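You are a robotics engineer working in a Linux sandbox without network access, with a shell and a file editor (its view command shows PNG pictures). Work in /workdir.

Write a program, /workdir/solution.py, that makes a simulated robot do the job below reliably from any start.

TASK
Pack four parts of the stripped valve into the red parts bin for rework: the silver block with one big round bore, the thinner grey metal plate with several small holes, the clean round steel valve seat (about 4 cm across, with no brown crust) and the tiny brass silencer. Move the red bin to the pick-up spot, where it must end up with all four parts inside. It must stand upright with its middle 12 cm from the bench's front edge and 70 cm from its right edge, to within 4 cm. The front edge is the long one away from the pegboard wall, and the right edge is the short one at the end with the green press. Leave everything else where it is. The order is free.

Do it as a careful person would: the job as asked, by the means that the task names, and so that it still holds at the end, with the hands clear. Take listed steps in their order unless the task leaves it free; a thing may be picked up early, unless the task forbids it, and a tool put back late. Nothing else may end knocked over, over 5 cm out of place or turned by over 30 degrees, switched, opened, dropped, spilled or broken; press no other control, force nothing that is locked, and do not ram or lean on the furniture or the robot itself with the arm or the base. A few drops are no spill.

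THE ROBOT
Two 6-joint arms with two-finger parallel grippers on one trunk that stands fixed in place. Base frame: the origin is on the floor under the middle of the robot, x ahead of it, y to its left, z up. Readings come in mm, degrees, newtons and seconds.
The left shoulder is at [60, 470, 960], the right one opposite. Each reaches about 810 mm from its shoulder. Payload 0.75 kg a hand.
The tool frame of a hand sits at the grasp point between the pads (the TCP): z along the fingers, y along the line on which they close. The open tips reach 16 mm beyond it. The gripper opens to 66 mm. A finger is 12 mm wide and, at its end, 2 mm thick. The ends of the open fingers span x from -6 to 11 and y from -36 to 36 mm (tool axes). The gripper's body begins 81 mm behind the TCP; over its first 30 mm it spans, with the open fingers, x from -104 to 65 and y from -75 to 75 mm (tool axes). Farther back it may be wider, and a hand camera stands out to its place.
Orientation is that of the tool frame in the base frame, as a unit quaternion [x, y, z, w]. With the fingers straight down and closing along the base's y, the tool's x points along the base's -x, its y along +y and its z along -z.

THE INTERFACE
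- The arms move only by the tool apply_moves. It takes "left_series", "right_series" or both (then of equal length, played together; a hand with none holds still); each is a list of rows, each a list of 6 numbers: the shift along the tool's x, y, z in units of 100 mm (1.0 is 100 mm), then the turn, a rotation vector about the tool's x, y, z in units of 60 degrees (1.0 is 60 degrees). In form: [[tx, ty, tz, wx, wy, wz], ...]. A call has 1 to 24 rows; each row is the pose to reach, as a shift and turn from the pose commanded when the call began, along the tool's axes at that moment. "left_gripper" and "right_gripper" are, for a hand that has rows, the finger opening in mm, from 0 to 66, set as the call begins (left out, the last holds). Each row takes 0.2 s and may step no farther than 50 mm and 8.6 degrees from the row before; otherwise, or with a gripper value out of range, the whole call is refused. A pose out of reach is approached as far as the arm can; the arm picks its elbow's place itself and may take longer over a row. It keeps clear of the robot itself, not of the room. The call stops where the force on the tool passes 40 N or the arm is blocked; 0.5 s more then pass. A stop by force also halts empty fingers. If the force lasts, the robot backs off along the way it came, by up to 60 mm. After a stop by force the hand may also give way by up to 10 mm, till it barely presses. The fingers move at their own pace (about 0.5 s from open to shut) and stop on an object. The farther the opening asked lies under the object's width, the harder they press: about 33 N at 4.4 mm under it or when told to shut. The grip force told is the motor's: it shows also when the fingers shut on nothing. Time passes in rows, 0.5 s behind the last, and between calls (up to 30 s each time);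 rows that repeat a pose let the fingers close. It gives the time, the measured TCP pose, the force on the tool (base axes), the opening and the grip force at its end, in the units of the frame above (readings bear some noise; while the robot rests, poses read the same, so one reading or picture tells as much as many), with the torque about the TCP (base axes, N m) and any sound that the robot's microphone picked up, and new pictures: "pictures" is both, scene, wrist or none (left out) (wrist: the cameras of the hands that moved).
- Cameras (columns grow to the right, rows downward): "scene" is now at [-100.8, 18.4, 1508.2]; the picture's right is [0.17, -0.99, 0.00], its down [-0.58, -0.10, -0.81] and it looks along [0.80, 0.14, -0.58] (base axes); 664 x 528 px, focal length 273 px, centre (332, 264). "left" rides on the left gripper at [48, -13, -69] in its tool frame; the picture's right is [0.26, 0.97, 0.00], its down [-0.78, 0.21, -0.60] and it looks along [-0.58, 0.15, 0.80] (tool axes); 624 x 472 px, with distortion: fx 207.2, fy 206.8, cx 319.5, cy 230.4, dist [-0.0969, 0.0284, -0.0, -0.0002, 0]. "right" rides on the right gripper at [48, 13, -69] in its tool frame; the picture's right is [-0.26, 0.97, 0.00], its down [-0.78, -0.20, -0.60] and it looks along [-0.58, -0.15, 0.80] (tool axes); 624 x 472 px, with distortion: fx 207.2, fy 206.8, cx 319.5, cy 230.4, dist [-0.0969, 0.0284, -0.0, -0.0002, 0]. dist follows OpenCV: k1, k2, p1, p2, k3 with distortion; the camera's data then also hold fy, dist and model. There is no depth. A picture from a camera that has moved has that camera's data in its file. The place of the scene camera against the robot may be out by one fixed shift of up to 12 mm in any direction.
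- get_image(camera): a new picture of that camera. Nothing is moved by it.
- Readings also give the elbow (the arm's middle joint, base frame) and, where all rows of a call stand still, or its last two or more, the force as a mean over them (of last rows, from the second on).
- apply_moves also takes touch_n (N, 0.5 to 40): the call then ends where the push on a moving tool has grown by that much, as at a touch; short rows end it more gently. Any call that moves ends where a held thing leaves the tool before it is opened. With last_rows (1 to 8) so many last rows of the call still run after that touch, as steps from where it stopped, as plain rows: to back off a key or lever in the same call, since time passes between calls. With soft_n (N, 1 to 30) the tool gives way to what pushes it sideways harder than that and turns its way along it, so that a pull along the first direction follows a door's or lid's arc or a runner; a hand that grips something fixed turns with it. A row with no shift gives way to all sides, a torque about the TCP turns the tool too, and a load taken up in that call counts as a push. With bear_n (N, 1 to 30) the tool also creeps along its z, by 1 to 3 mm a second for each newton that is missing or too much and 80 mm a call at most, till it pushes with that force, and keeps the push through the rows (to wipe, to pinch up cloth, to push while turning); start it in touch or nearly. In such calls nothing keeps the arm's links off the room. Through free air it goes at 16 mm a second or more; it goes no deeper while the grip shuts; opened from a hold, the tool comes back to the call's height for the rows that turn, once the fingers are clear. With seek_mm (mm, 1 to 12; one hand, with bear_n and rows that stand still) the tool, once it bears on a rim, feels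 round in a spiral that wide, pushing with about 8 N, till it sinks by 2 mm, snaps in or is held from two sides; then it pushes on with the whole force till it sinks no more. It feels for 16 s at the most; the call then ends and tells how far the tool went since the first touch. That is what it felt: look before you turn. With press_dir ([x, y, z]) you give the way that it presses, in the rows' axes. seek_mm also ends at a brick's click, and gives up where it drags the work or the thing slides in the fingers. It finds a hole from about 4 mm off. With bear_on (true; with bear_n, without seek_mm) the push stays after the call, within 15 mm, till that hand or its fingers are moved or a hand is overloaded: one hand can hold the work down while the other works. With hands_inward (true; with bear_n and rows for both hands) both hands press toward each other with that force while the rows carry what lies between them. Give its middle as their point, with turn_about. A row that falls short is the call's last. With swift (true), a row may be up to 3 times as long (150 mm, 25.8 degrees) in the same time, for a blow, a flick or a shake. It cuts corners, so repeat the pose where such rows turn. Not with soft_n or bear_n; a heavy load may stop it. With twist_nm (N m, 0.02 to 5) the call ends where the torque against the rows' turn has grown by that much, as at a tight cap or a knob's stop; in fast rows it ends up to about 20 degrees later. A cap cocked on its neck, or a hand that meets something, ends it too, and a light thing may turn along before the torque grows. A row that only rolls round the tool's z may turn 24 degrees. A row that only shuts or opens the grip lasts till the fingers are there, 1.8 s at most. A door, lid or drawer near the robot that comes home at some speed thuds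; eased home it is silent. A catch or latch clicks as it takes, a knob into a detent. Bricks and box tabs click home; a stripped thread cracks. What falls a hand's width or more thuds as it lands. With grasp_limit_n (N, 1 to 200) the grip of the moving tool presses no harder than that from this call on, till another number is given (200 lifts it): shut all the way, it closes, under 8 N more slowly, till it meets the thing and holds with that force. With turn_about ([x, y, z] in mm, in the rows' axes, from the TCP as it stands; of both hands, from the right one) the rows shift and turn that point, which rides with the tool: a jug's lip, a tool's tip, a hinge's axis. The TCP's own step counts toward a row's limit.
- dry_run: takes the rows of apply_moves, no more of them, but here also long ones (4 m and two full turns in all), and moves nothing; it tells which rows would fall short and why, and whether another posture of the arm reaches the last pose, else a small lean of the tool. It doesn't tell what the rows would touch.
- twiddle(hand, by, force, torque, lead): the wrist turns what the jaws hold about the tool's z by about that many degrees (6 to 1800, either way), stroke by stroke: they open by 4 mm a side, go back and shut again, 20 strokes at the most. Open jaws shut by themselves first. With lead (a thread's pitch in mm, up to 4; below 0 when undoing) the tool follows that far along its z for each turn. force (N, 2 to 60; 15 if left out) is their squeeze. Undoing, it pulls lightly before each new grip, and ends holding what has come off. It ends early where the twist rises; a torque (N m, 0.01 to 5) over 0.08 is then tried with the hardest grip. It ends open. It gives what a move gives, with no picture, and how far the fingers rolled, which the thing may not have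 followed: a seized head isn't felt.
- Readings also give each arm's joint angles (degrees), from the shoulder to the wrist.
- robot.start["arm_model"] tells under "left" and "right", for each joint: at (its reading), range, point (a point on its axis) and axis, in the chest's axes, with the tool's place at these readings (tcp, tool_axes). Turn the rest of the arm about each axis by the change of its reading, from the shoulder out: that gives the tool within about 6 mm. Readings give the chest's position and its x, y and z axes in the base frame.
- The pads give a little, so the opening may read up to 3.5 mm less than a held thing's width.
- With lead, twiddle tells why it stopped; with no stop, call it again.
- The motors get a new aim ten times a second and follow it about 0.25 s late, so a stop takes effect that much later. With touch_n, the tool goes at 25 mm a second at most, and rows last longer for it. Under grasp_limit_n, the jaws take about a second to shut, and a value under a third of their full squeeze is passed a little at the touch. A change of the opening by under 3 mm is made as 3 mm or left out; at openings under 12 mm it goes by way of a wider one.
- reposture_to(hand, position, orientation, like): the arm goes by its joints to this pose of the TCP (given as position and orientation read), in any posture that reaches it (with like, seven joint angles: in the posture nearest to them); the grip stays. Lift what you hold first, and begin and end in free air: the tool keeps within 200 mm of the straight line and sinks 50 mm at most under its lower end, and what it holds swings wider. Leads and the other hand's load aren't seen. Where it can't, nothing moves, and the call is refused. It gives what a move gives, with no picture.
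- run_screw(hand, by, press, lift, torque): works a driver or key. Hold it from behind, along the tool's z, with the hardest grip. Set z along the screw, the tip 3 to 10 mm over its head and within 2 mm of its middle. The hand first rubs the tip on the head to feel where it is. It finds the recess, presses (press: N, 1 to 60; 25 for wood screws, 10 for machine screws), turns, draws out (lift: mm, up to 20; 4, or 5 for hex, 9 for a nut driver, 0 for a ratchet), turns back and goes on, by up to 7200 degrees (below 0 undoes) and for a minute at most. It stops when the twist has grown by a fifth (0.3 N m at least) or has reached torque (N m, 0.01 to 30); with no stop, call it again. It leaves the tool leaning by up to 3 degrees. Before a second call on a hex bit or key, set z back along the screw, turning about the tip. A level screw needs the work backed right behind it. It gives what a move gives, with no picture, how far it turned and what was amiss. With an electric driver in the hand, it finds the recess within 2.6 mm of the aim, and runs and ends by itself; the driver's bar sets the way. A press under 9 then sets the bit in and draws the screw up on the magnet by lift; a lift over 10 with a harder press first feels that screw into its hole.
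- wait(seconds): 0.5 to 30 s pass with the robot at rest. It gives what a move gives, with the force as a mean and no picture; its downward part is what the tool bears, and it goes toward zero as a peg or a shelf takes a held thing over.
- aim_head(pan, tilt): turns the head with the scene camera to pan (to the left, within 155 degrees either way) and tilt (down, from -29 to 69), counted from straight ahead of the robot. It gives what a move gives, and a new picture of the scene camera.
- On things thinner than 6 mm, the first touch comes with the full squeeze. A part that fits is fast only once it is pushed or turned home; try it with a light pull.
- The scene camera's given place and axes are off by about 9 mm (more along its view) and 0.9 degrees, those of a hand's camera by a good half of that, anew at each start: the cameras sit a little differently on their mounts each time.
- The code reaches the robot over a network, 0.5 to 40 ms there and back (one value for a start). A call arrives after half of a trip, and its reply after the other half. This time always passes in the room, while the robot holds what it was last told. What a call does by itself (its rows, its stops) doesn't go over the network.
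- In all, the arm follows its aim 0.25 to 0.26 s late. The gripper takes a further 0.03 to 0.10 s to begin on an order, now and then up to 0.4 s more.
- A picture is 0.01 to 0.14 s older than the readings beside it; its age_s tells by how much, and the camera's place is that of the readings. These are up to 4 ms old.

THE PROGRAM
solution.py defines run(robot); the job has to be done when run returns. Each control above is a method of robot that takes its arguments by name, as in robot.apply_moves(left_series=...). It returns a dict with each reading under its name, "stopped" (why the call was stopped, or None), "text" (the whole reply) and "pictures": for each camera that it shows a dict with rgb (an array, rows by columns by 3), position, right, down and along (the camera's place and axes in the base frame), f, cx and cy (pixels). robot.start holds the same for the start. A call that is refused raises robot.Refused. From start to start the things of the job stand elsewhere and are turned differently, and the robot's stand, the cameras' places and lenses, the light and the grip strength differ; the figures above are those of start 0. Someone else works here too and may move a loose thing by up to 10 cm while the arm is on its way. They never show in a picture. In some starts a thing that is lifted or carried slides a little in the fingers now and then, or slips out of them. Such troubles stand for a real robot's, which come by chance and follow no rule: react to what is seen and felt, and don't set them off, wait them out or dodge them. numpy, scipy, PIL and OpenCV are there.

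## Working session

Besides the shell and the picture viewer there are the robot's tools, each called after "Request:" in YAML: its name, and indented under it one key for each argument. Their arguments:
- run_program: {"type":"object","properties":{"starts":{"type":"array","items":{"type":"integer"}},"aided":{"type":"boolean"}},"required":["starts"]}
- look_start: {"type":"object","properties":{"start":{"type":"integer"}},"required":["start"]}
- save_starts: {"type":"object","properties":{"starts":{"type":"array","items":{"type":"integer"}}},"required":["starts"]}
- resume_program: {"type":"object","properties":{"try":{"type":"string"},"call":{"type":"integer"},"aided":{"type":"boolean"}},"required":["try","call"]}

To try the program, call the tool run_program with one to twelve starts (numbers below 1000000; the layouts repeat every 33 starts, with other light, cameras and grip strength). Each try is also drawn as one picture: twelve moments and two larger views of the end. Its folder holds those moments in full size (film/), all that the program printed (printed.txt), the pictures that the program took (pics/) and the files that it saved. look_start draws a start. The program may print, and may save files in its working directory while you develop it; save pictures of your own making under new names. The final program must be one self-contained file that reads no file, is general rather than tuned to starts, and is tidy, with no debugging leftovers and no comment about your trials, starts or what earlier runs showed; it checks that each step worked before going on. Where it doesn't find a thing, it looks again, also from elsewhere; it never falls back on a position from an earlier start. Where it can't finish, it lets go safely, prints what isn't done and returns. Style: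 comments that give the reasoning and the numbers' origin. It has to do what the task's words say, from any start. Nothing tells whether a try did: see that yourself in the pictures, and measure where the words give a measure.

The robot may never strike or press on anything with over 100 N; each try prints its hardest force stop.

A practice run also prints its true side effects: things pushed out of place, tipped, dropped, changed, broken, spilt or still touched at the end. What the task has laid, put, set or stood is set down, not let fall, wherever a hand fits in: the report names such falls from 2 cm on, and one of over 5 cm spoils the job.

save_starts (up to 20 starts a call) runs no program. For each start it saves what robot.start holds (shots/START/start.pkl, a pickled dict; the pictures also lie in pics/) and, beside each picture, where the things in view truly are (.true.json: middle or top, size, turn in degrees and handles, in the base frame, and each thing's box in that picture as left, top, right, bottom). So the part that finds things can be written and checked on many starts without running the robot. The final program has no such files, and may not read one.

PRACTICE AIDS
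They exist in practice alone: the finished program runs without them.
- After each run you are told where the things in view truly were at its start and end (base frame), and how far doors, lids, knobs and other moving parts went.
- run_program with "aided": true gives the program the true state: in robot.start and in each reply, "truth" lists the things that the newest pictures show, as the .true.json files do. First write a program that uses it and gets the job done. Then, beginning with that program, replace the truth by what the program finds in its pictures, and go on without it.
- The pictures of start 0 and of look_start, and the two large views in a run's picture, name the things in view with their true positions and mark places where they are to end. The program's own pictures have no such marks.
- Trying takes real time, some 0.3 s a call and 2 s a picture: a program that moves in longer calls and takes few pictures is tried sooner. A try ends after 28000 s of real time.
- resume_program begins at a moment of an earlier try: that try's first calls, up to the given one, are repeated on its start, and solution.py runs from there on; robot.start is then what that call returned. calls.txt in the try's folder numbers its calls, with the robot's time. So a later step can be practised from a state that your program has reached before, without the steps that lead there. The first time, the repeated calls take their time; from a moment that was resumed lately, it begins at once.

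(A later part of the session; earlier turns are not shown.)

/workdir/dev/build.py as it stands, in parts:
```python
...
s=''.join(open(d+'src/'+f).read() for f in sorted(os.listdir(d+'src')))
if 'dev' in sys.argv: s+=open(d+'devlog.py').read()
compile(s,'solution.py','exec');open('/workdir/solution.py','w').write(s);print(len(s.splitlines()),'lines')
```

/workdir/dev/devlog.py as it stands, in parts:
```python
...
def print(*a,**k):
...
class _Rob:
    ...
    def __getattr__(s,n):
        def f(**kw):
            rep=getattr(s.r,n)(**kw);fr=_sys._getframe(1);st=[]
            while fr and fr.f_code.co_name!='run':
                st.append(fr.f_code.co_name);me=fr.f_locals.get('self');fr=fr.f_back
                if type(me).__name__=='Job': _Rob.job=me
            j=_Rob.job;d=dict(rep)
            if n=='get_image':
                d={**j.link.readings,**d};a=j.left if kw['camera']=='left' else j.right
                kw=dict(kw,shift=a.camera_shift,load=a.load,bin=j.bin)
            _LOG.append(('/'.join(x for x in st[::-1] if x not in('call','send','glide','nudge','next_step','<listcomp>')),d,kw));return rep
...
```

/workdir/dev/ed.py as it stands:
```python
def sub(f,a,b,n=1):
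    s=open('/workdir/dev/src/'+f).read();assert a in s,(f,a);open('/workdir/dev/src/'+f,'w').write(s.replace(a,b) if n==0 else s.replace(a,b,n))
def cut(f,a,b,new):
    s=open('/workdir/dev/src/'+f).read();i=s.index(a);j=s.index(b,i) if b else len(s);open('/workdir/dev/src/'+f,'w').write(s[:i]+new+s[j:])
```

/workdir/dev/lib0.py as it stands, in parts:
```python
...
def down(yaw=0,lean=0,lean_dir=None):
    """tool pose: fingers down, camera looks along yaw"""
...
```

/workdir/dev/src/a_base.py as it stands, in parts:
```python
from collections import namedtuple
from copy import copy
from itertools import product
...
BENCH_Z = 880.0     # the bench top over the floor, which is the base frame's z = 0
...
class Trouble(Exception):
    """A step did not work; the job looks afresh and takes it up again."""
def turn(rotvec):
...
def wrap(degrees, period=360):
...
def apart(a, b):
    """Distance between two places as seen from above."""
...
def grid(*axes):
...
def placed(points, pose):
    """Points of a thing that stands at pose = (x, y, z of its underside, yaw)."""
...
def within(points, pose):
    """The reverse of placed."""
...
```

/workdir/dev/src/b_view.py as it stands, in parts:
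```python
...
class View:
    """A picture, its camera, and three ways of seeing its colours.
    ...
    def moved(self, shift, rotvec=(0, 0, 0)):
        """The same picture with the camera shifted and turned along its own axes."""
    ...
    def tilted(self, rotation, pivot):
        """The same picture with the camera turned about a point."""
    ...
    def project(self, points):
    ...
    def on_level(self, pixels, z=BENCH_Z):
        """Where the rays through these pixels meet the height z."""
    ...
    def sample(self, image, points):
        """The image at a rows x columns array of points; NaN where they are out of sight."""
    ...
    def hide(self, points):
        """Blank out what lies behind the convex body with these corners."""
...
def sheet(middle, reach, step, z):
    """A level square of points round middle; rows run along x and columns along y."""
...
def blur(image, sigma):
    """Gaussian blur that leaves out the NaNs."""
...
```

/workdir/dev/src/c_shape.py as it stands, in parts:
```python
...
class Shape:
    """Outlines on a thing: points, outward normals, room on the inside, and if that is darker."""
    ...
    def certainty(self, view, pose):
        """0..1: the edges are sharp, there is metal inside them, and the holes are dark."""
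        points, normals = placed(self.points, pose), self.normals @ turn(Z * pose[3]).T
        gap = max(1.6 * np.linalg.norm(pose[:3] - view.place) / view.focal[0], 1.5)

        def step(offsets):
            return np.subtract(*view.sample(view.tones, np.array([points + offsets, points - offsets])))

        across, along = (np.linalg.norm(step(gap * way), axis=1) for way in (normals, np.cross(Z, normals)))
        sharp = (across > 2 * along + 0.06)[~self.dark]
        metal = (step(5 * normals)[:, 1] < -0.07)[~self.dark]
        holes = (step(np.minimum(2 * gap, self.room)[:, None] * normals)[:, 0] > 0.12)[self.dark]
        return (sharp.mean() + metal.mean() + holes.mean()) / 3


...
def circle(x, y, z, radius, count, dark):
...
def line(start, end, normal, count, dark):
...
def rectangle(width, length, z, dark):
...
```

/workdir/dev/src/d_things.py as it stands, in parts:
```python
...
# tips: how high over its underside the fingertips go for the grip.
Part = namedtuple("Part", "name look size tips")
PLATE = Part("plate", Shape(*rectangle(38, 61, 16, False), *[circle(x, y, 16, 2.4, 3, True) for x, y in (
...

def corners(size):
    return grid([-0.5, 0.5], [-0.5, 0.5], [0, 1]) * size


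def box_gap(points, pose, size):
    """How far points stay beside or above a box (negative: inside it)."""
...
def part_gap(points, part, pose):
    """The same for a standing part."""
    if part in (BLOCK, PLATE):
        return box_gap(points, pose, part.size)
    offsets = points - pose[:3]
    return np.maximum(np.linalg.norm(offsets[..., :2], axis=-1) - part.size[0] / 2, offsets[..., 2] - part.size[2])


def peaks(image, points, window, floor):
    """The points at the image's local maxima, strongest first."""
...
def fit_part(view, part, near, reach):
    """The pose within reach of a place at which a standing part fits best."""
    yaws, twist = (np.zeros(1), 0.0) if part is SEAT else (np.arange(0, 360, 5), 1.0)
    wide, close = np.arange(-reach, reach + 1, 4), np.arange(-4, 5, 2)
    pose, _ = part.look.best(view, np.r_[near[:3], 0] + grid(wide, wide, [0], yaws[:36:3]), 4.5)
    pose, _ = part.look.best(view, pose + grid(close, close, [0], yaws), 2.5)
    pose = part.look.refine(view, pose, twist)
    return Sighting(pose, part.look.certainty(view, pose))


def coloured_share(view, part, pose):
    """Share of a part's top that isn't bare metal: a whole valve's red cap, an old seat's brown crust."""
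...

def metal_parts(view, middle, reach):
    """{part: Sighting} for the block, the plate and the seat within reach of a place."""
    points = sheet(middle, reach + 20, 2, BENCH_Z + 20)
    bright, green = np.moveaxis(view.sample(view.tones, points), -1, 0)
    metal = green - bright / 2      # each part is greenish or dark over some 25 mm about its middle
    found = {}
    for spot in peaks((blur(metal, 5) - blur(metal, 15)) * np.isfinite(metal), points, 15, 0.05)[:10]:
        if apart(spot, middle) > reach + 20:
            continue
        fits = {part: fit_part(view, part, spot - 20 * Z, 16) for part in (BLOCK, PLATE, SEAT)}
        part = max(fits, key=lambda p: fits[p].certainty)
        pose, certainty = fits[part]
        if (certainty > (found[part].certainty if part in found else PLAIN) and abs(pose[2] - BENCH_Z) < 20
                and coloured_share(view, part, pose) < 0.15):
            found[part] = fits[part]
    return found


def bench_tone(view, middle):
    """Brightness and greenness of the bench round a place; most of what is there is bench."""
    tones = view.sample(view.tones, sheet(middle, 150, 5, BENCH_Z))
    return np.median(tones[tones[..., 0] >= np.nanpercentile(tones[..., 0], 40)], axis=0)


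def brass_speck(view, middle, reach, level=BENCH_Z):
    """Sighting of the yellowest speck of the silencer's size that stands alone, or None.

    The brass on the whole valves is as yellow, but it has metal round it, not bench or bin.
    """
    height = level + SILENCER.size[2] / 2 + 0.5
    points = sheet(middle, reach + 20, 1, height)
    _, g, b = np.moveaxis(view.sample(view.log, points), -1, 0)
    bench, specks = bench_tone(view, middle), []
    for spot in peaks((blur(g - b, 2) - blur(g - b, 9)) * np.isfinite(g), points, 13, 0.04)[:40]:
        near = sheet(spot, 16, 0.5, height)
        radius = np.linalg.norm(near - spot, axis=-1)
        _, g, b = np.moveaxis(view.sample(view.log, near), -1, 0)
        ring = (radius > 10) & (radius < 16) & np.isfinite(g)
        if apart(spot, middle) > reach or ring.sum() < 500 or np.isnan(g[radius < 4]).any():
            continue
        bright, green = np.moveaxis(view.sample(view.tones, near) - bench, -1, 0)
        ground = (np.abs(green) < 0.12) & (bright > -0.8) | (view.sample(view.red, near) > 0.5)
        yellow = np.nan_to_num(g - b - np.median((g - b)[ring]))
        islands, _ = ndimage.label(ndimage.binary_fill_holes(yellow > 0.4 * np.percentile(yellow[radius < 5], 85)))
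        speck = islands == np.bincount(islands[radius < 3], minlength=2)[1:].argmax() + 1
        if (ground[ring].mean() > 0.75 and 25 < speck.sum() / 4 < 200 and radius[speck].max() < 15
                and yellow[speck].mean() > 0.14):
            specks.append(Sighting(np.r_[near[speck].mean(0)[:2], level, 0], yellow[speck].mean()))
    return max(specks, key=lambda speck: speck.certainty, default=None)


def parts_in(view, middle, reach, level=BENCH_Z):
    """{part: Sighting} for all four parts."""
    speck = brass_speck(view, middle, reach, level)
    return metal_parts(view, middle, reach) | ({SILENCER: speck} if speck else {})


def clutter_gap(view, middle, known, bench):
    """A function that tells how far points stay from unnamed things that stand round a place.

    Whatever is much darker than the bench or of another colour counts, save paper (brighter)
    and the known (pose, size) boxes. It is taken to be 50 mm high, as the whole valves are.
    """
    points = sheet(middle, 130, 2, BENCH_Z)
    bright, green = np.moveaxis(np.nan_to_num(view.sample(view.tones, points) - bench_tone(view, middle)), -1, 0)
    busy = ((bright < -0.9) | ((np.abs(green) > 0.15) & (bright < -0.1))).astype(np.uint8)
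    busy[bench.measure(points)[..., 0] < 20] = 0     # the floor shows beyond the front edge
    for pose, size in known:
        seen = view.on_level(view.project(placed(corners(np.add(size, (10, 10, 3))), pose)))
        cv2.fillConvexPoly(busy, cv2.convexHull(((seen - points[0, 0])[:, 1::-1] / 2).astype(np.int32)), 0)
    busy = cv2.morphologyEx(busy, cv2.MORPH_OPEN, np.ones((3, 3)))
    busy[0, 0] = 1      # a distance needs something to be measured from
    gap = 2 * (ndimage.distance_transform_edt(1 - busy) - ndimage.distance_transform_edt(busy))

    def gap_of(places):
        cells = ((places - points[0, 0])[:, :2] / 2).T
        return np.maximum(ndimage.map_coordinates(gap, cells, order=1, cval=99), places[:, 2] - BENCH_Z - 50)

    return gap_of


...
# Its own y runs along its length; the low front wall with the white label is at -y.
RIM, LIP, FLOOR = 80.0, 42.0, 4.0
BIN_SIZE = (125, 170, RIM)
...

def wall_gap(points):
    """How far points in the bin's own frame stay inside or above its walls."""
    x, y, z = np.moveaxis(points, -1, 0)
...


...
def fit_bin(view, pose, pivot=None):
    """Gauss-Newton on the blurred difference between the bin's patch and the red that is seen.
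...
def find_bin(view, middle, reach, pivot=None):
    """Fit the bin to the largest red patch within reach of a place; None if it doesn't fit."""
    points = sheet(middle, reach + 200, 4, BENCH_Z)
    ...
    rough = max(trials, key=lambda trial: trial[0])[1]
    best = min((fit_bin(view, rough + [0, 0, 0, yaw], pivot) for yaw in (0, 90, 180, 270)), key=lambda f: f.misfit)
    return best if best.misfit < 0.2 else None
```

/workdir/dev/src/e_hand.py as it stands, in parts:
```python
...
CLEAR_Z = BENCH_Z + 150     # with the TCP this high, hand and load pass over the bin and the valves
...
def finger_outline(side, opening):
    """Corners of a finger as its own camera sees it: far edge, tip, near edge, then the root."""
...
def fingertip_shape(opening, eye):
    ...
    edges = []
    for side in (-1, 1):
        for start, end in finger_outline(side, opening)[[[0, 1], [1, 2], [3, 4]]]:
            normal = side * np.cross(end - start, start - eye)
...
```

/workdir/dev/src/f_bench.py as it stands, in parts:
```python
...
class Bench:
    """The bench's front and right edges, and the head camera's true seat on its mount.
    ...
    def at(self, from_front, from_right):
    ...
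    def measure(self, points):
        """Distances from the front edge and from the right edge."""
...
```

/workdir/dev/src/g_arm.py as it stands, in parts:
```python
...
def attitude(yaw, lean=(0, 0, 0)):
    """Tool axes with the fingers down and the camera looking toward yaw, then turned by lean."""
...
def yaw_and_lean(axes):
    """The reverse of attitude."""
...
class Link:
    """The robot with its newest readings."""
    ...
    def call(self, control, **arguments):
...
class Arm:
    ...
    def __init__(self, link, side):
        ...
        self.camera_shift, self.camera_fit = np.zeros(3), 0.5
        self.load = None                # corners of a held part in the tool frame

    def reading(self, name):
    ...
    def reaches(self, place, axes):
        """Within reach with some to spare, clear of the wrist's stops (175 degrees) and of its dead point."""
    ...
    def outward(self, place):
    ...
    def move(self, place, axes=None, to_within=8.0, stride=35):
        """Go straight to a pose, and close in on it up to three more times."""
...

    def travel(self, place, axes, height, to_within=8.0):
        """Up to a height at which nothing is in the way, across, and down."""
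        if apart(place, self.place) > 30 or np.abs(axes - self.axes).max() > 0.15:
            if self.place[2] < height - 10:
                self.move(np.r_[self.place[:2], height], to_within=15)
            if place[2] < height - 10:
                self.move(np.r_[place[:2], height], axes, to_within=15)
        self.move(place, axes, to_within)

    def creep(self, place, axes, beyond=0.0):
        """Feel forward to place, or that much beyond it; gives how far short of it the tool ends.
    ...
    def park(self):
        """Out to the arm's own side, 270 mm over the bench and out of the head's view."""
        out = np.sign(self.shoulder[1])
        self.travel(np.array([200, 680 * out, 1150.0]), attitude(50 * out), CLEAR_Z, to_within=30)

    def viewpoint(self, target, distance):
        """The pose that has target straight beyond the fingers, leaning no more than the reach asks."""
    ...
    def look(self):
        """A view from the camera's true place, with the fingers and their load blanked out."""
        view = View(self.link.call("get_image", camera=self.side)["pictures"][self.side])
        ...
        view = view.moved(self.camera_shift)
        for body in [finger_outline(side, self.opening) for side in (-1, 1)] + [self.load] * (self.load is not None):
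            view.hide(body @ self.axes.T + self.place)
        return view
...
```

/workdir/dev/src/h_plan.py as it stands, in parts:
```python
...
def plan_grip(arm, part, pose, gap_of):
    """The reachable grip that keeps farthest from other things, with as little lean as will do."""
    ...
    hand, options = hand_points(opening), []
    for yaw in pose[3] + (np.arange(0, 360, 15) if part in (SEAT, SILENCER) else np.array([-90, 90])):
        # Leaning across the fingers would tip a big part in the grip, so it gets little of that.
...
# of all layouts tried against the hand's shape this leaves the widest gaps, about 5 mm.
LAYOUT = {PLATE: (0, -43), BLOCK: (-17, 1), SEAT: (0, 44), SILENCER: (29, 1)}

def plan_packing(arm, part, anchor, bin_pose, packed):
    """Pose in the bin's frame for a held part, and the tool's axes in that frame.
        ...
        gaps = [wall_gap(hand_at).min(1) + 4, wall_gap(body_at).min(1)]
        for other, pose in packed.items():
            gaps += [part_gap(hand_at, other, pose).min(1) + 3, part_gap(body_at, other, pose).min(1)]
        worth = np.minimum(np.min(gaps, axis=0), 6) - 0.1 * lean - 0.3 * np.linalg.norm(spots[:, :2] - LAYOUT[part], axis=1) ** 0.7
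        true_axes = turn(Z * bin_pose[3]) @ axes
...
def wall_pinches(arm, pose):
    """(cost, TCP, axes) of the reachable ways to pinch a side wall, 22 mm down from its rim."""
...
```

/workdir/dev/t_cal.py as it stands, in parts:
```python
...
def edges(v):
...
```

```bash
cd /workdir/dev && python - <<'E'
from ed import *
# ---- parts
cut('d_things.py','Part = namedtuple','def corners','''Part = namedtuple("Part", "name look size tips round", defaults=[False])
PLATE = Part("plate", Shape(*rectangle(38, 61, 16, False), *[circle(x, y, 16, 2.4, 3, True) for x, y in (
    (-13, -17), (-14, 18.3), (0, -21.3), (0, 0), (-1, 23.7), (12.6, -23.4), (11, 1.5), (11.4, 20.7))]),
             (38, 61, 17), 6)
BLOCK = Part("block", Shape(*rectangle(38, 60, 29, False), circle(0, 0, 14, 9, 12, True),
                            *[circle(x, y, 29, 3, 6, True) for x in (-12.5, 12.5) for y in (-24, 24)]),
             (38, 60, 29), 13)
SEAT = Part("seat", Shape(circle(0, 0, 24, 18, 28, False), circle(0, 0, 39, 3, 6, True)), (36, 36, 39), 12, True)
SILENCER = Part("silencer", None, (9, 9, 11), 0, True)
PARTS = (SILENCER, PLATE, BLOCK, SEAT)      # low before high, so that the fingers stay above what is packed

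Sighting = namedtuple("Sighting", "part pose certainty", defaults=[0])
PLAIN = 0.78    # seen from above, the right part's certainty is about 0.95 and any other thing's under 0.75


def toppled(part):
    """The ways in which a part may lie after a fall, known by their outline alone."""
    if part is SEAT:    # on the rim of its disc, with the 22 mm stem on one side and the 16 mm nipple on the other
        steps = ((11, -19.5, -9.5), (18, -9.5, 5.5), (8, 5.5, 19.5))
        sides = [line((s * r, a, 18), (s * r, b, 18), s * X, 5, False) for r, a, b in steps for s in (-1, 1)]
        ends = [line((-r, y, 21), (r, y, 21), np.sign(y) * Y, 4, False) for r, y in ((11, -19.5), (8, 19.5))]
        return [Part(part.name, Shape(*sides, *ends), (36, 39, 36), 10)]
    sizes = [(*sorted(set(part.size) - {height}), height) for height in part.size] if part.look else []
    return [Part(part.name, Shape(*rectangle(*size, False)), size, max(size[2] - 16, 6)) for size in sizes]


''')
sub('d_things.py','''    """The same for a standing part."""
    if part in (BLOCK, PLATE):''','''    """The same for a part."""
    if not part.round:''')
sub('d_things.py','at which a standing part fits','at which a part fits')
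sub('d_things.py','if part is SEAT else (np.arange(0, 360, 5)','if part.round else (np.arange(0, 360, 5)')
sub('d_things.py','grid(wide, wide, [0], yaws[:36:3])','grid(wide, wide, [0], yaws[::3])')
sub('d_things.py','return Sighting(pose, part.look.certainty','return Sighting(part, pose, part.look.certainty')
cut('d_things.py','def metal_parts','def bench_tone','''def metal_parts(view, middle, reach, fallen=()):
    """Sightings of the block, the plate and the seat within reach of a place.

    Only a part that is known to have fallen is also looked for toppled.
    """
    points = sheet(middle, reach + 20, 2, BENCH_Z + 20)
    bright, green = np.moveaxis(view.sample(view.tones, points), -1, 0)
    metal = green - bright / 2      # each part is greenish or dark over some 25 mm about its middle
    spots = peaks((blur(metal, 5) - blur(metal, 15)) * np.isfinite(metal), points, 15, 0.05)[:10]
    found = []
    for kinds in (PLATE, BLOCK, SEAT), [kind for part in fallen for kind in toppled(part)]:
        taken = [seen.pose for seen in found]
        for spot in spots:
            if apart(spot, middle) < reach + 20 and all(apart(spot, pose) > 35 for pose in taken):
                fits = [fit_part(view, kind, view.on_level(view.project(spot), BENCH_Z + kind.size[2]) - kind.size[2] * Z, 16)
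                        for kind in kinds]
                fits = [seen for seen in fits if seen.certainty > PLAIN and abs(seen.pose[2] - BENCH_Z) < 20
                        and coloured_share(view, seen.part, seen.pose) < 0.15]
                found += sorted(fits, key=lambda seen: seen.certainty)[-1:]
    return found


''')
sub('d_things.py','Sighting(np.r_[near[speck]','Sighting(SILENCER, np.r_[near[speck]')
cut('d_things.py','def parts_in','def clutter_gap','')
cut('d_things.py','RIM, LIP, FLOOR','def wall_gap','''RIM, LIP, FLOOR = 80.0, 45.0, 4.0
BIN_SIZE = (125, 170, RIM)
BIN_SIDE = np.array([[56, -78, 0], [56, 81, 0], [61, 84, RIM], [61, -81, RIM], [59, -80.5, LIP]])
BIN_POST = np.vstack([BIN_SIDE[3:], [[50, -80.5, LIP], [50, -81, RIM]]])    # a flange beside the low front
BIN_FACES = ([face * [side, 1, 1] for face in (BIN_SIDE, BIN_POST) for side in (-1, 1)]
             + [np.vstack([BIN_SIDE[edge], BIN_SIDE[edge[::-1]] * [-1, 1, 1]]) for edge in ([0, 1], [1, 2], [4, 0])])
BIN_LABEL = np.array([[45, -78, 6], [45, -80, 36], [-45, -80, 36], [-45, -78, 6]])


''')
sub('d_things.py','''    best = min((fit_bin(view, rough + [0, 0, 0, yaw], pivot) for yaw in (0, 90, 180, 270)), key=lambda f: f.misfit)
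''','''    fits = [fit_bin(view, rough + [0, 0, 0, yaw], pivot) for yaw in (0, 90, 180, 270)]
    # Front and back look much alike, so it takes a clearly better fit to turn a known bin round.
    best = min(fits, key=lambda fit: fit.misfit + 0.01 * (len(middle) > 3 and abs(wrap(fit.pose[3] - middle[3])) > 60))
''')
sub('c_shape.py','''        return (sharp.mean() + metal.mean() + holes.mean()) / 3''','''        return np.mean([signs.mean() for signs in (sharp, metal, holes) if len(signs)])''')
sub('g_arm.py','''        self.load = None                # corners of a held part in the tool frame
''','')
sub('g_arm.py','with the fingers and their load blanked out','with the fingers blanked out')
sub('g_arm.py','''        for body in [finger_outline(side, self.opening) for side in (-1, 1)] + [self.load] * (self.load is not None):
            view.hide(body @ self.axes.T + self.place)''','''        for side in (-1, 1):
            view.hide(finger_outline(side, self.opening) @ self.axes.T + self.place)''')
sub('h_plan.py','if part in (SEAT, SILENCER)','if part.round',0)
sub('h_plan.py','LAYOUT = {PLATE: (0, -43), BLOCK: (-17, 1), SEAT: (0, 44), SILENCER: (29, 1)}','LAYOUT = {"plate": (0, -43), "block": (-17, 1), "seat": (0, 44), "silencer": (29, 1)}')
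sub('h_plan.py','for other, pose in packed.items():','for other, pose, _ in packed:')
sub('h_plan.py','LAYOUT[part]','LAYOUT[part.name]')
E
cat > src/i_job.py <<'E'

# ------------------------------------------------------------------ the job

Held = namedtuple("Held", "part anchor")


class Job:
    def __init__(self, robot):
        self.link = Link(robot)
        self.left, self.right = Arm(self.link, "left"), Arm(self.link, "right")
        self.arm = None         # the arm that is out over the bench; the other is parked
        self.bench = None
        self.bin = None         # its pose, or None while that is unknown
        self.lying = {}         # name: Sighting on the bench
        self.packed = {}        # name: Sighting in the bin's own frame
        self.fallen = set()     # names of the parts that may lie toppled
        self.held = None
        self.searches = self.troubles = 0
        self.delivered = False

    def missing(self):
        return [part for part in PARTS if part.name not in self.packed and part.name not in self.lying]

    def boxes(self, but=None):
        """(pose, size) of the bin and of the parts on the bench."""
        boxes = [(seen.pose, seen.part.size) for name, seen in self.lying.items() if name != but]
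        return boxes if self.bin is None else boxes + [(self.bin, BIN_SIZE)]

    def use(self, arm):
        if self.arm not in (arm, None):
            self.arm.park()
        self.arm = arm
        return arm

    # -------- looking

    def head_view(self, pan, tilt):
        return View(self.link.call("aim_head", pan=pan, tilt=tilt)["pictures"]["scene"])

    def measure_bench(self):
        """Head views of the front edge from end to end, and of the right edge past the right arm."""
        veer = 3 * (self.troubles % 4)      # after a failure it looks from a little elsewhere
        self.left.park()
        self.use(self.right).travel(np.array([300, -80 - 10 * veer, 1090.0]), attitude(50), to_within=30)
        corner = [self.head_view(pan - veer, tilt) for pan, tilt in ((-45, 45), (-25, 30), (-55, 62))]
        self.use(None)
        front = [self.head_view(pan + veer, tilt) for pan, tilt in ((30, 40), (0, 65), (-20, 45))]
        self.bench = Bench(front, corner)

    def bin_from_head(self):
        """The bin's pose in the same measure as the bench's edges."""
        self.use(None)
        for pan, tilt in ((-15, 48), (10, 45), (-35, 45), (35, 45)):
            fit = find_bin(self.head_view(pan, tilt).moved(*self.bench.mount), self.bench.goal + 100 * Y, 350)
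            if fit:
                return fit.pose
        raise Trouble("the bin is not to be seen standing on the bench")

    def view_of(self, arm, target, distance=200):
        """A view of a place from above, with the fingers out of the way."""
        self.use(arm).travel(*arm.viewpoint(np.r_[target[:2], BENCH_Z], distance))
        if arm.opening < 60:
            arm.grip(66)
        return arm.look()

    def note_parts(self, view, middle):
        """Note the parts that lie on the bench round a place; gives their names."""
        fallen = [part for part in PARTS if part.name in self.fallen and part.name not in self.packed]
        sightings = filter(None, metal_parts(view, middle, 170, fallen) + [brass_speck(view, middle, 170)])
        names = set()
        for seen in sorted(sightings, key=lambda seen: -seen.certainty):
            name, known = seen.part.name, self.lying.get(seen.part.name)
            if (name not in names and name not in self.packed and self.bench.measure(seen.pose[:3])[0] > 0
                    and box_gap(seen.pose[:3], self.bin, BIN_SIZE) > -10
                    and (not known or apart(known.pose, seen.pose) < 130 or seen.certainty > known.certainty)):
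                self.lying[name] = seen
                names.add(name)
        return names

    def search(self):
        """Sweep the bench with the hands' cameras, from the bin outward, each time along other lines."""
        self.searches += 1
        rows = [(95, 240), (165, 300), (50, 200)][(self.searches - 1) % 3]
        spots = [self.bench.at(x, y + 50 * (self.searches % 3)) for x in rows for y in range(370, 1700, 160)]
        for arm in (self.left, self.right):
            for spot in sorted(spots, key=lambda spot: apart(spot, self.bin)):
                # The right arm comes out in any case, so the first sweep leaves the silencer to it.
                wanted = [p for p in self.missing() if p is not SILENCER or arm is self.right or self.searches > 1]
                if wanted and self.nearer_arm(spot) is arm and abs(spot[1]) < 620:
                    self.note_parts(self.view_of(arm, spot), spot)
        if self.missing():
            self.inspect_bin(self.bin_arm())

    def nearer_arm(self, place):
        return self.left if place[1] > 0 else self.right

    def bin_arm(self):
        return self.right if any(wall_pinches(self.right, self.bin)) else self.left

    def inspect_bin(self, arm, just_set=None):
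        """Look into the bin: where it stands, where its parts are, and whether a new one has come."""
        for _ in range(3):
            view = self.view_of(arm, self.bin)
            fit = find_bin(view, self.bin, 120, arm.place)
            if fit is None:
                self.bin = None
                raise Trouble("the bin is not where it was")
            shift, self.bin = apart(fit.pose, self.bin), fit.pose
            if shift < 35:
                break
        self.note_parts(view, self.bin)
        view = view.tilted(fit.tilt, arm.place)
        for known in list(self.packed.values()) + ([just_set] if just_set else []):
            seen = seen_in_bin(view, self.bin, known)
            if seen:
                self.packed[known.part.name] = seen
        for part in self.missing():     # one that slipped may have fallen in
            seen = stray_in_bin(view, self.bin, part, self.packed.values()) if part.name in self.fallen else None
            if seen:
                self.packed[part.name] = seen

    # -------- the bin

    def gaps_at(self, place):
        """(part, its middle's distance from the walls) were the bin at place."""
        pose = np.r_[place[:2], BENCH_Z, self.bin[3]]
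        return [(seen.part, box_gap(seen.pose[:3] * [1, 1, 0], pose, BIN_SIZE)) for seen in self.lying.values()]

    def worth_of(self, place, spare=0):
        """How good a place is for the bin: near the goal, in easy reach of the right arm, and with room
        for the hand between its walls and each loose part (70 mm upright; 95 mm for a leaning grip)."""
        cramp = max([0] + [(95 if part is SILENCER else 70) - gap - spare for part, gap in self.gaps_at(place)])
        return -cramp - 0.1 * apart(place, self.bench.goal) - 2 * max(apart(place, self.right.shoulder) - 520 - spare, 0)

    def bin_places(self):
        """Free places for the bin along the bench's front, the best first. It is not turned on the way."""
        overhang = np.ptp(placed(corners(BIN_SIZE), self.bin)[:, 0]) / 2
        places = [self.bench.at(x, y) for x in (overhang + 8, 120) for y in range(660, 1200, 20)]
        return sorted((place for place in places if all(gap > part.size[1] / 2 + 15 for part, gap in self.gaps_at(place))),
                      key=self.worth_of, reverse=True)

    def bin_should_move(self):
        """While it is light it is moved for any real gain, later only where it is in the way."""
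        light = all(seen.part is SILENCER for seen in self.packed.values())
        return any(apart(place, self.bin) > 20 and self.worth_of(place) > self.worth_of(self.bin, 8) + (1 if light else 20)
                   for place in self.bin_places()[:1])

    def move_bin(self, correction=None):
        """Pinch a side wall and carry the bin low over the bench, to its best place or by a correction."""
        arm, before = self.bin_arm(), self.bin
        self.inspect_bin(arm)
        if correction is not None and apart(self.bin, before) > 30:
            return      # it has been moved meanwhile, so the correction no longer holds
        shifts = [(place - self.bin[:3]) * [1, 1, 0] for place in self.bin_places()] if correction is None else [correction]
        pinches = sorted(wall_pinches(arm, self.bin), key=lambda pinch: pinch[0])
        plans = ((place, axes, shift) for shift in shifts for _, place, axes in pinches
                 if arm.reaches(place + shift + 25 * Z, axes))
        place, axes, shift = next(plans, (None,) * 3)
        if place is None:
            raise Trouble("the bin is out of reach")

        # First away from the things at the back, then along the front; over any part in the way.
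        legs = [shift * [1, 0, 0], shift]
        swept = np.vstack([np.linspace(0 * shift, legs[0], 8), np.linspace(*legs, 20)]) + self.bin[:3]
        lift = 22 + max([0] + [part.size[2] for stop in swept for part, gap in self.gaps_at(stop)
                               if gap < part.size[1] / 2 + 8])
        heavy = len(self.packed) > 1    # with the steel parts in, it is too much for one wall and slides instead

        arm.grip(36)
        arm.travel(place - 50 * axes[:, 2], axes, to_within=3)
        check = fit_bin(arm.look(), self.bin, arm.place)
        print("bin check", check.pose - self.bin, check.misfit)
        if check.misfit > 0.15 or apart(check.pose, self.bin) > 12:
            raise Trouble("the bin is no longer under the hand")
        if arm.creep(place + (check.pose - self.bin)[:3] * [1, 1, 0], axes) > 8:
            raise Trouble("the fingers met something over the bin's wall")
        place = arm.place
        try:
            if arm.grip(0) > 12:
                raise Trouble("the fingers shut on more than the bin's wall")
            gripped = arm.look().red
            for leg in [0 * shift] + legs:
                arm.move(place + leg + (3 if heavy else lift) * Z, axes, to_within=5, stride=15)
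                print("bin carry", np.nanmean(np.abs(arm.look().red - gripped)), arm.opening)
                if np.nanmean(np.abs(arm.look().red - gripped)) > 0.08:
                    raise Trouble("the bin does not keep with the hand")
        finally:
            self.bin = self.bin + np.r_[(arm.place - place)[:2], 0, 0]
            if arm.opening > 1:
                arm.creep(np.r_[arm.place[:2], place[2] - 3], axes, 12)
            self.let_go(26, 50)
        self.inspect_bin(arm)

    def let_go(self, opening, rise):
        """Open the fingers and draw them out."""
        self.held = None
        self.arm.grip(opening)
        self.arm.move(self.arm.place - rise * self.arm.axes[:, 2], stride=15)

    # -------- the parts

    def fetch(self, name):
        """Take a part to the bin or, if the right hand can't take it upright, to the bench's middle."""
        pose = self.lying[name].pose
        arm = self.right if apart(pose, self.right.shoulder) < 555 else self.nearer_arm(pose)
        for _ in range(3):
            view = self.view_of(arm, pose, 180)
            if name not in self.note_parts(view, pose):
                del self.lying[name]
                raise Trouble(f"the {name} is not where it was")
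            before, (part, pose, _) = pose, self.lying[name]
            if apart(pose, before) < 35:
                break
        print("fetch", name, part.size, pose, self.lying[name].certainty)
        others, unnamed = self.boxes(but=name), clutter_gap(view, pose, self.boxes(), self.bench)
        grip = plan_grip(arm, part, pose, lambda p: np.min([unnamed(p)] + [box_gap(p, *box) for box in others], axis=0))
        self.take(part, pose, grip)
        upright = np.linalg.norm(yaw_and_lean(grip.axes)[1]) < 1
        if arm is self.right and (upright or part is SILENCER):
            self.pack()
        else:
            self.hand_over()

    def sight(self, part, pose):
        """The part's pose in a close view."""
        view = self.arm.look()
        seen = brass_speck(view, pose, 25, pose[2]) if part is SILENCER else fit_part(view, part, pose, 12)
        print("sight", part.name, seen and seen.pose - pose, seen and seen.certainty)
        if seen is None or (part is not SILENCER and seen.certainty < PLAIN - 0.15):
            raise Trouble(f"the {part.name} is no longer under the hand")
        return seen.pose

    def take(self, part, pose, grip):
        """Home in on a part and pick it up.

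        The hand's reading is off by up to 6 degrees, which matters less the nearer the part is.
        So it looks with the fingertips just over the part, and again with the part between them.
        """
        arm, axes = self.arm, grip.axes
        arm.grip(grip.opening)
        stand_off = (part.size[2] - part.tips + 22) * axes[:, 2]
        arm.travel(pose[:3] - axes @ grip.anchor - stand_off, axes, to_within=3)
        for _ in range(3):
            seen = self.sight(part, pose)
            if not part.round:
                axes = turn(Z * wrap(seen[3] - yaw_and_lean(axes)[0] - 90, 180)) @ axes
            shift, pose = apart(seen, pose), seen
            arm.move(pose[:3] - axes @ grip.anchor - stand_off, axes, to_within=2)
            if shift < 8:
                break

        for patience in (1, 1, 1.3, 1.6):
            # The silencer is too small to show its distance, so there the fingertips feel for the bench.
            short = arm.creep(pose[:3] - axes @ grip.anchor, axes, 20 if part is SILENCER else 0)
            if short > (12 if part is SILENCER else 8):
                raise Trouble(f"the fingers met something beside the {part.name}")
            if part is SILENCER:
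                pose = np.r_[pose[:2], (arm.place + arm.axes @ grip.anchor)[2], 0]
            pose = self.sight(part, pose)
            anchor = (pose[:3] - arm.place) @ arm.axes
            print("off", anchor - grip.anchor)
            if (np.abs(anchor - grip.anchor) / patience < ((2.5, 3, 9) if part is SILENCER else (4, 6, 4))).all():
                break
            arm.move(pose[:3] - axes @ grip.anchor + 7 * Z, axes, to_within=1.5)
        else:
            raise Trouble(f"the fingers could not be set round the {part.name}")

        width = arm.grip(0)
        print("width", width)
        if not part.size[0] - 6 < width < part.size[0] + 4:
            self.fallen.add(part.name)
            self.let_go(grip.opening, 30)
            raise Trouble(f"the fingers did not shut on the {part.name} as they should")
        anchor[1] = grip.anchor[1]      # shutting centres it
        self.held = Held(part, anchor)
        del self.lying[part.name]
        self.carry(arm.place + 20 * Z, stride=12)

    def holding(self):
        return self.arm.opening > self.held.part.size[0] / 2

    def carry(self, place, axes=None, **options):
        self.arm.move(place, axes, **{"stride": 25, **options})
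        if not self.holding():
            raise Trouble(f"the {self.held.part.name} slipped out")

    def carry_over(self, place, axes):
        """Up, then across, as low as clears what stands by the way."""
        arm = self.arm
        way = np.linspace(arm.place, place, 30) * [1, 1, 0]
        heights = [10] + [size[2] for pose, size in self.boxes() if box_gap(way, pose, size).min() < 70]
        if self.bench.measure(way)[:, 0].max() > 220 or self.bin is None:
            heights.append(RIM)     # the whole valves at the back are nearly as high as the bin
        height = BENCH_Z + max(heights) + 18 - (arm.axes @ self.held.anchor)[2]
        if arm.place[2] < height - 4:
            self.carry(np.r_[arm.place[:2], height])
        self.carry(np.r_[place[:2], max(height, place[2])], axes)

    def hand_over(self):
        """Stand the held part on a free spot that the right hand reaches upright."""
        arm, (part, anchor) = self.arm, self.held
        boxes = self.boxes() + [(np.r_[self.bench.goal, 0], (170, 170, RIM))]
        spots = [self.bench.at(x, y) for x in range(85, 200, 15) for y in range(600, 1300, 15)]
        spot = max(spots, key=lambda s: min([85] + [box_gap(s, *box) for box in boxes]) - 0.03 * apart(s, arm.place)
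                   - 2 * max(apart(s, self.right.shoulder) - 535, apart(s, arm.shoulder) - 555, 0))
        axes = turn(Z * (arm.outward(spot) - arm.outward(arm.place))) @ arm.axes
        place = spot - axes @ anchor
        self.carry_over(place, axes)
        if arm.creep(place, axes, 20) > 20:
            raise Trouble(f"something lies under the {part.name}")
        self.lying[part.name] = Sighting(part, np.r_[spot, yaw_and_lean(axes)[0] + 90])
        self.let_go(part.size[0] + 16, 45)

    def look_past_load(self):
        """A view with the held part blanked out, after noting how it has slid in the fingers."""
        arm, (part, anchor) = self.arm, self.held
        view, pose = arm.look(), np.r_[arm.place + arm.axes @ anchor, yaw_and_lean(arm.axes)[0] + 90]
        if part is not SILENCER:
            seen = fit_part(view, part, pose, 8)
            print("slid", (seen.pose - pose)[:3] @ arm.axes, wrap(seen.pose[3] - pose[3], 180), seen.certainty)
            if seen.certainty > PLAIN - 0.15:
                pose = seen.pose
                self.held = Held(part, (pose[:3] - arm.place) @ arm.axes)
        view.hide(placed(corners(np.add(part.size, 4)), pose))
        return view

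    def pack(self):
        """Set the held part on the bin's floor."""
        arm, part = self.arm, self.held.part
        spot, axes_in_bin = plan_packing(arm, *self.held, self.bin, self.packed.values())

        def aim(height):
            axes = turn(Z * self.bin[3]) @ axes_in_bin
            return placed(spot[:3] + height * Z, self.bin) - axes @ self.held.anchor, axes

        # With the part level with the rim, the hand's unknown tilt hardly shifts one against the other.
        self.carry_over(*aim(RIM + 12))
        self.carry(*aim(RIM + 12), to_within=4)
        fit = fit_bin(self.look_past_load(), self.bin, arm.place)
        print("pack", spot, fit.pose - self.bin, fit.misfit, Rotation.from_matrix(fit.tilt).as_rotvec(True))
        if fit.misfit > 0.15 or apart(fit.pose, self.bin) > 20:
            self.bin = None
            raise Trouble("the bin is no longer under the hand")
        self.bin = fit.pose
        self.carry(*aim(RIM + 6), to_within=2)

        # Where it lands on a neighbour, it tries a little to each side; in the end it may rest there.
        for side_step, allowed in (((0, 4), 7), ((0, -8), 7), ((5, 4), 7), ((-10, 0), 7), ((0, 0), 32)):
            short = arm.creep(*aim(0), 20)
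            print("short", short, arm.place - aim(0)[0])
            if short < allowed and self.holding():
                break
            spot[:2] += side_step
            self.carry(arm.place + 12 * Z, stride=10)
            self.carry(*aim(max(short, 0) + 12), to_within=2, stride=10)
        else:
            raise Trouble(f"the {part.name} does not go into the bin")
        self.fallen.add(part.name)
        self.let_go(max(arm.opening + 7, 17), 95)
        self.inspect_bin(arm, Sighting(part, spot))
        print("packed", {name: seen.pose for name, seen in self.packed.items()})

    # -------- the whole

    def next_step(self):
        """Do the next thing that is to be done; False when there is none."""
        if self.held:
            self.hand_over()
        elif self.bench is None:
            self.measure_bench()
        elif self.bin is None:
            self.bin = self.bin_from_head()
            self.inspect_bin(self.bin_arm()) if self.searches else None
        elif self.missing() and self.searches < 4:
            self.search()
        elif self.lying and self.bin_should_move():
            self.move_bin()
        elif self.lying:
            # What the right hand reaches comes first, which clears the middle for what the left one brings.
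            near = [name for name, seen in self.lying.items() if apart(seen.pose, self.right.shoulder) < 555]
            self.fetch(next(p.name for p in PARTS if p.name in (near or self.lying) or p is SILENCER and p.name in self.lying))
        else:
            self.bin = self.bin_from_head()
            print("bin at", self.bench.measure(self.bin[:3]))
            self.delivered = apart(self.bin, self.bench.goal) < 22      # 40 mm are allowed; the head errs by 10
            if self.delivered:
                return False
            self.move_bin((self.bench.goal - self.bin[:3]) * [1, 1, 0])
        return True

    def recover(self):
        """Bring the hand up into the free; note where a part that has slipped must be."""
        arm = self.arm
        if self.held and not self.holding():
            part, self.held = self.held.part, None
            self.fallen.add(part.name)
            self.searches = min(self.searches, 2)
            below = np.r_[arm.place[:2], BENCH_Z, 0]
            arm.rise()
            if self.bin is not None and apart(below, self.bin) < 200:
                self.inspect_bin(arm)
            if part in self.missing():
                self.lying[part.name] = Sighting(part, below)
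        elif arm and not self.held:
            arm.rise()


def run(robot):
    job = Job(robot)
    step = job.next_step
    for _ in range(30):
        try:
            if step() is False:
                break
            step = job.next_step
        except Trouble as trouble:
            print("trouble:", trouble)
            job.troubles += 1
            step = job.recover
            if job.troubles > 6:
                break
    job.use(None)
    print("done" if job.delivered and len(job.packed) == 4 else "not done", list(job.packed))
E
python - <<'E'
from ed import *
sub('g_arm.py','''    def travel(self, place, axes, height, to_within=8.0):
        """Up to a height at which nothing is in the way, across, and down."""
        if apart(place, self.place) > 30 or np.abs(axes - self.axes).max() > 0.15:
            if self.place[2] < height - 10:
                self.move(np.r_[self.place[:2], height], to_within=15)
            if place[2] < height - 10:
                self.move(np.r_[place[:2], height], axes, to_within=15)
''','''    def rise(self):
        if self.place[2] < CLEAR_Z - 10:
            self.move(np.r_[self.place[:2], CLEAR_Z], to_within=15, stride=20)

    def travel(self, place, axes, to_within=8.0):
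        """Up to a height at which nothing is in the way, across, and down."""
        if apart(place, self.place) > 30 or np.abs(axes - self.axes).max() > 0.15:
            self.rise()
            if place[2] < CLEAR_Z - 10:
                self.move(np.r_[place[:2], CLEAR_Z], axes, to_within=15)
''')
sub('g_arm.py','attitude(50 * out), CLEAR_Z,','attitude(50 * out),')
s=open('src/d_things.py').read()
s+='''

def seen_in_bin(view, bin_pose, known):
    """A part's Sighting (in the bin's frame, as known is) if it is there, near where it was put."""
    pose = np.r_[placed(known.pose[:3], bin_pose), 0]
    if known.part is SILENCER:
        seen = brass_speck(view, pose, 45, pose[2])
    else:
        seen = known.part.look and fit_part(view, known.part, pose, 12)
        top = seen and placed(sheet((0, 0), seen.part.size[0] / 2 - 4, 2, seen.part.size[2]), seen.pose)
        if not seen or np.mean(view.sample(view.red, top) < 0.5) < 0.5 or seen.certainty < 0.55:
            return None
    return seen and seen._replace(pose=np.r_[within(seen.pose[:3], bin_pose)[:2], FLOOR, seen.pose[3] - bin_pose[3]])


def stray_in_bin(view, bin_pose, part, packed):
    """Sighting (in the bin's frame) of whatever else covers the red floor, as the box round it."""
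    if part is SILENCER:
        return next(filter(None, (seen_in_bin(view, bin_pose, Sighting(part, np.array([x, y, FLOOR, 0])))
                                  for x in (-25, 25) for y in (-50, 0, 50))), None)
    view = deepcopy(view)
    for other, pose, _ in packed:
        view.hide(placed(placed(corners(np.add(other.size, 2)), pose), bin_pose))
    floor = sheet((0, 0), 74, 1, FLOOR + 20)[22:-22]
    covered = ndimage.binary_opening(view.sample(view.red, placed(floor, bin_pose)) < 0.3, np.ones((7, 7)))
    if covered.sum() < 300:     # the smallest face of any part has 650 square mm
        return None
    (x, y), (width, length), yaw = cv2.minAreaRect(floor[covered][:, :2].astype(np.float32))
    return Sighting(Part(part.name, None, (width, length, 38), 0), np.array([x, y, FLOOR, yaw]))
'''
open('src/d_things.py','w').write(s)
sub('a_base.py','import copy','import copy, deepcopy')
s=open('devlog.py').read().replace("load=a.load","load=None,held=j.held and (j.held.part.name,j.held.anchor)");open('devlog.py','w').write(s)
E
python build.py dev
```

```text
1328 lines
```

Request:
run_program:
  starts: [1]
  aided: true

```text
start 1: the program ran to its end; ended at 746 s after 570 calls; force stops 0; side effects: seat is still touched; picture: runs/013_start1/film.png
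truly, at the start (base frame, mm): valve seat middle [467.0, 209.0, 899.0], turned 124.0 degrees; rework bin top [377.0, -85.0, 884.0], turned 111.0 degrees; cylinder block middle [382.0, 53.0, 894.0], turned 39.0 degrees; manifold plate middle [408.0, 156.0, 888.0], turned 174.0 degrees; rework bin middle [377.0, -85.0, 920.0], turned 111.0 degrees; workbench top top [580.0, 50.0, 880.0], turned -90.0 degrees; dust cap middle [555.0, -255.0, 948.0], turned -86.0 degrees; dispensing valve body middle [554.0, -255.0, 916.0], turned -86.0 degrees; dust cap middle [650.0, -260.0, 948.0], turned -97.0 degrees; gland nut middle [603.0, 164.0, 891.0], turned to 0.0 degrees (shut 0.0, open 360.0); coil connector middle [609.0, 187.0, 891.0], turned -88.0 degrees; dispensing valve body middle [649.0, -260.0, 916.0], turned -97.0 degrees; hex key middle [545.0, -420.0, 881.0], turned -85.0 degrees; measure button middle [565.0, 355.0, 918.0], slid to -0.0 (shut 0.0, open 3.0)
truly, at the end (base frame, mm): rework bin top [356.0, -283.0, 884.0], turned 112.0 degrees; cylinder block middle [344.0, -307.0, 898.0], turned 23.0 degrees; manifold plate middle [398.0, -266.0, 892.0], turned 112.0 degrees; rework bin middle [356.0, -283.0, 920.0], turned 112.0 degrees; workbench top top [580.0, 50.0, 880.0], turned -90.0 degrees; test record slip middle [325.0, -816.0, 881.0], its own corners [[275.0, -782.0, 880.0], [275.0, -850.0, 880.0], [375.0, -850.0, 880.0], [375.0, -782.0, 880.0]], 100% lying open; blue rag middle [379.0, -643.0, 881.0], its own corners [[241.0, -526.0, 881.0], [257.0, -764.0, 881.0], [500.0, -752.0, 881.0], [485.0, -514.0, 882.0]], 100% lying open; vice jaw middle [260.0, 910.0, 950.0], slid to 0.0 (shut 0.0, open 80.0); test record slip middle [329.0, -888.0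, 881.0], its own corners [[279.0, -854.0, 880.0], [279.0, -922.0, 880.0], [379.0, -922.0, 880.0], [379.0, -854.0, 880.0]], 100% lying open; ink pad middle [435.0, -845.0, 886.0], turned -88.0 degrees; test record slip middle [325.0, -960.0, 881.0], its own corners [[275.0, -926.0, 880.0], [275.0, -994.0, 881.0], [375.0, -994.0, 880.0], [375.0, -926.0, 880.0]], 100% lying open; rubber stamp middle [440.0, -945.0, 918.0], turned -90.0 degrees; parts scale tare button middle [529.0, 655.0, 899.0], slid to -0.0 (shut 0.0, open 2.0); stem guide block middle [545.0, -780.0, 895.0], turned -82.0 degrees; cross screwdriver middle [555.0, -620.0, 895.0], turned 86.0 degrees; bronze bush middle [540.0, -865.0, 912.0], slid to 0.0 (shut 0.0, open 10.0)
truly, parts that move: gland nut turns from 0 (shut) to 360 (open) degrees: 0 at the start, 0 to 0 on the way, 0 at the end; measure button slides from 0 (shut) to 3 (open) mm: -0 at the start, -0 to -0 on the way, -0 at the end; vice jaw slides from 0 (shut) to 80 (open) mm: 0 at the start, 0 to 0 on the way, 0 at the end; vice screw bar turns from 0 (shut) to 200 (open) degrees: 0 at the start, 0 to 0 on the way, 0 at the end; bronze bush slides from 0 (shut) to 10 (open) mm: 0 at the start, 0 to 0 on the way, 0 at the end; parts scale tare button slides from 0 (shut) to 2 (open) mm: -0 at the start, -0 to -0 on the way, -0 at the end; coil tester switch turns from -25 (shut) to 25 (open) degrees: -25 at the start, -25 to -25 on the way, -25 at the end; clamp pad slides from 0 (shut) to 3 (open) mm: -0 at the start, -0 to -0 on the way, -0 at the end
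[27] trouble: the bin is no longer under the hand
[201] trouble: the bin is no longer under the hand
[448] trouble: stopped in row 5 (right hand): the held thing left the tool; the commanded pose is now the measured one
[452] trouble: the seat is not where it was
[570] not done ['silencer', 'plate', 'block']
```

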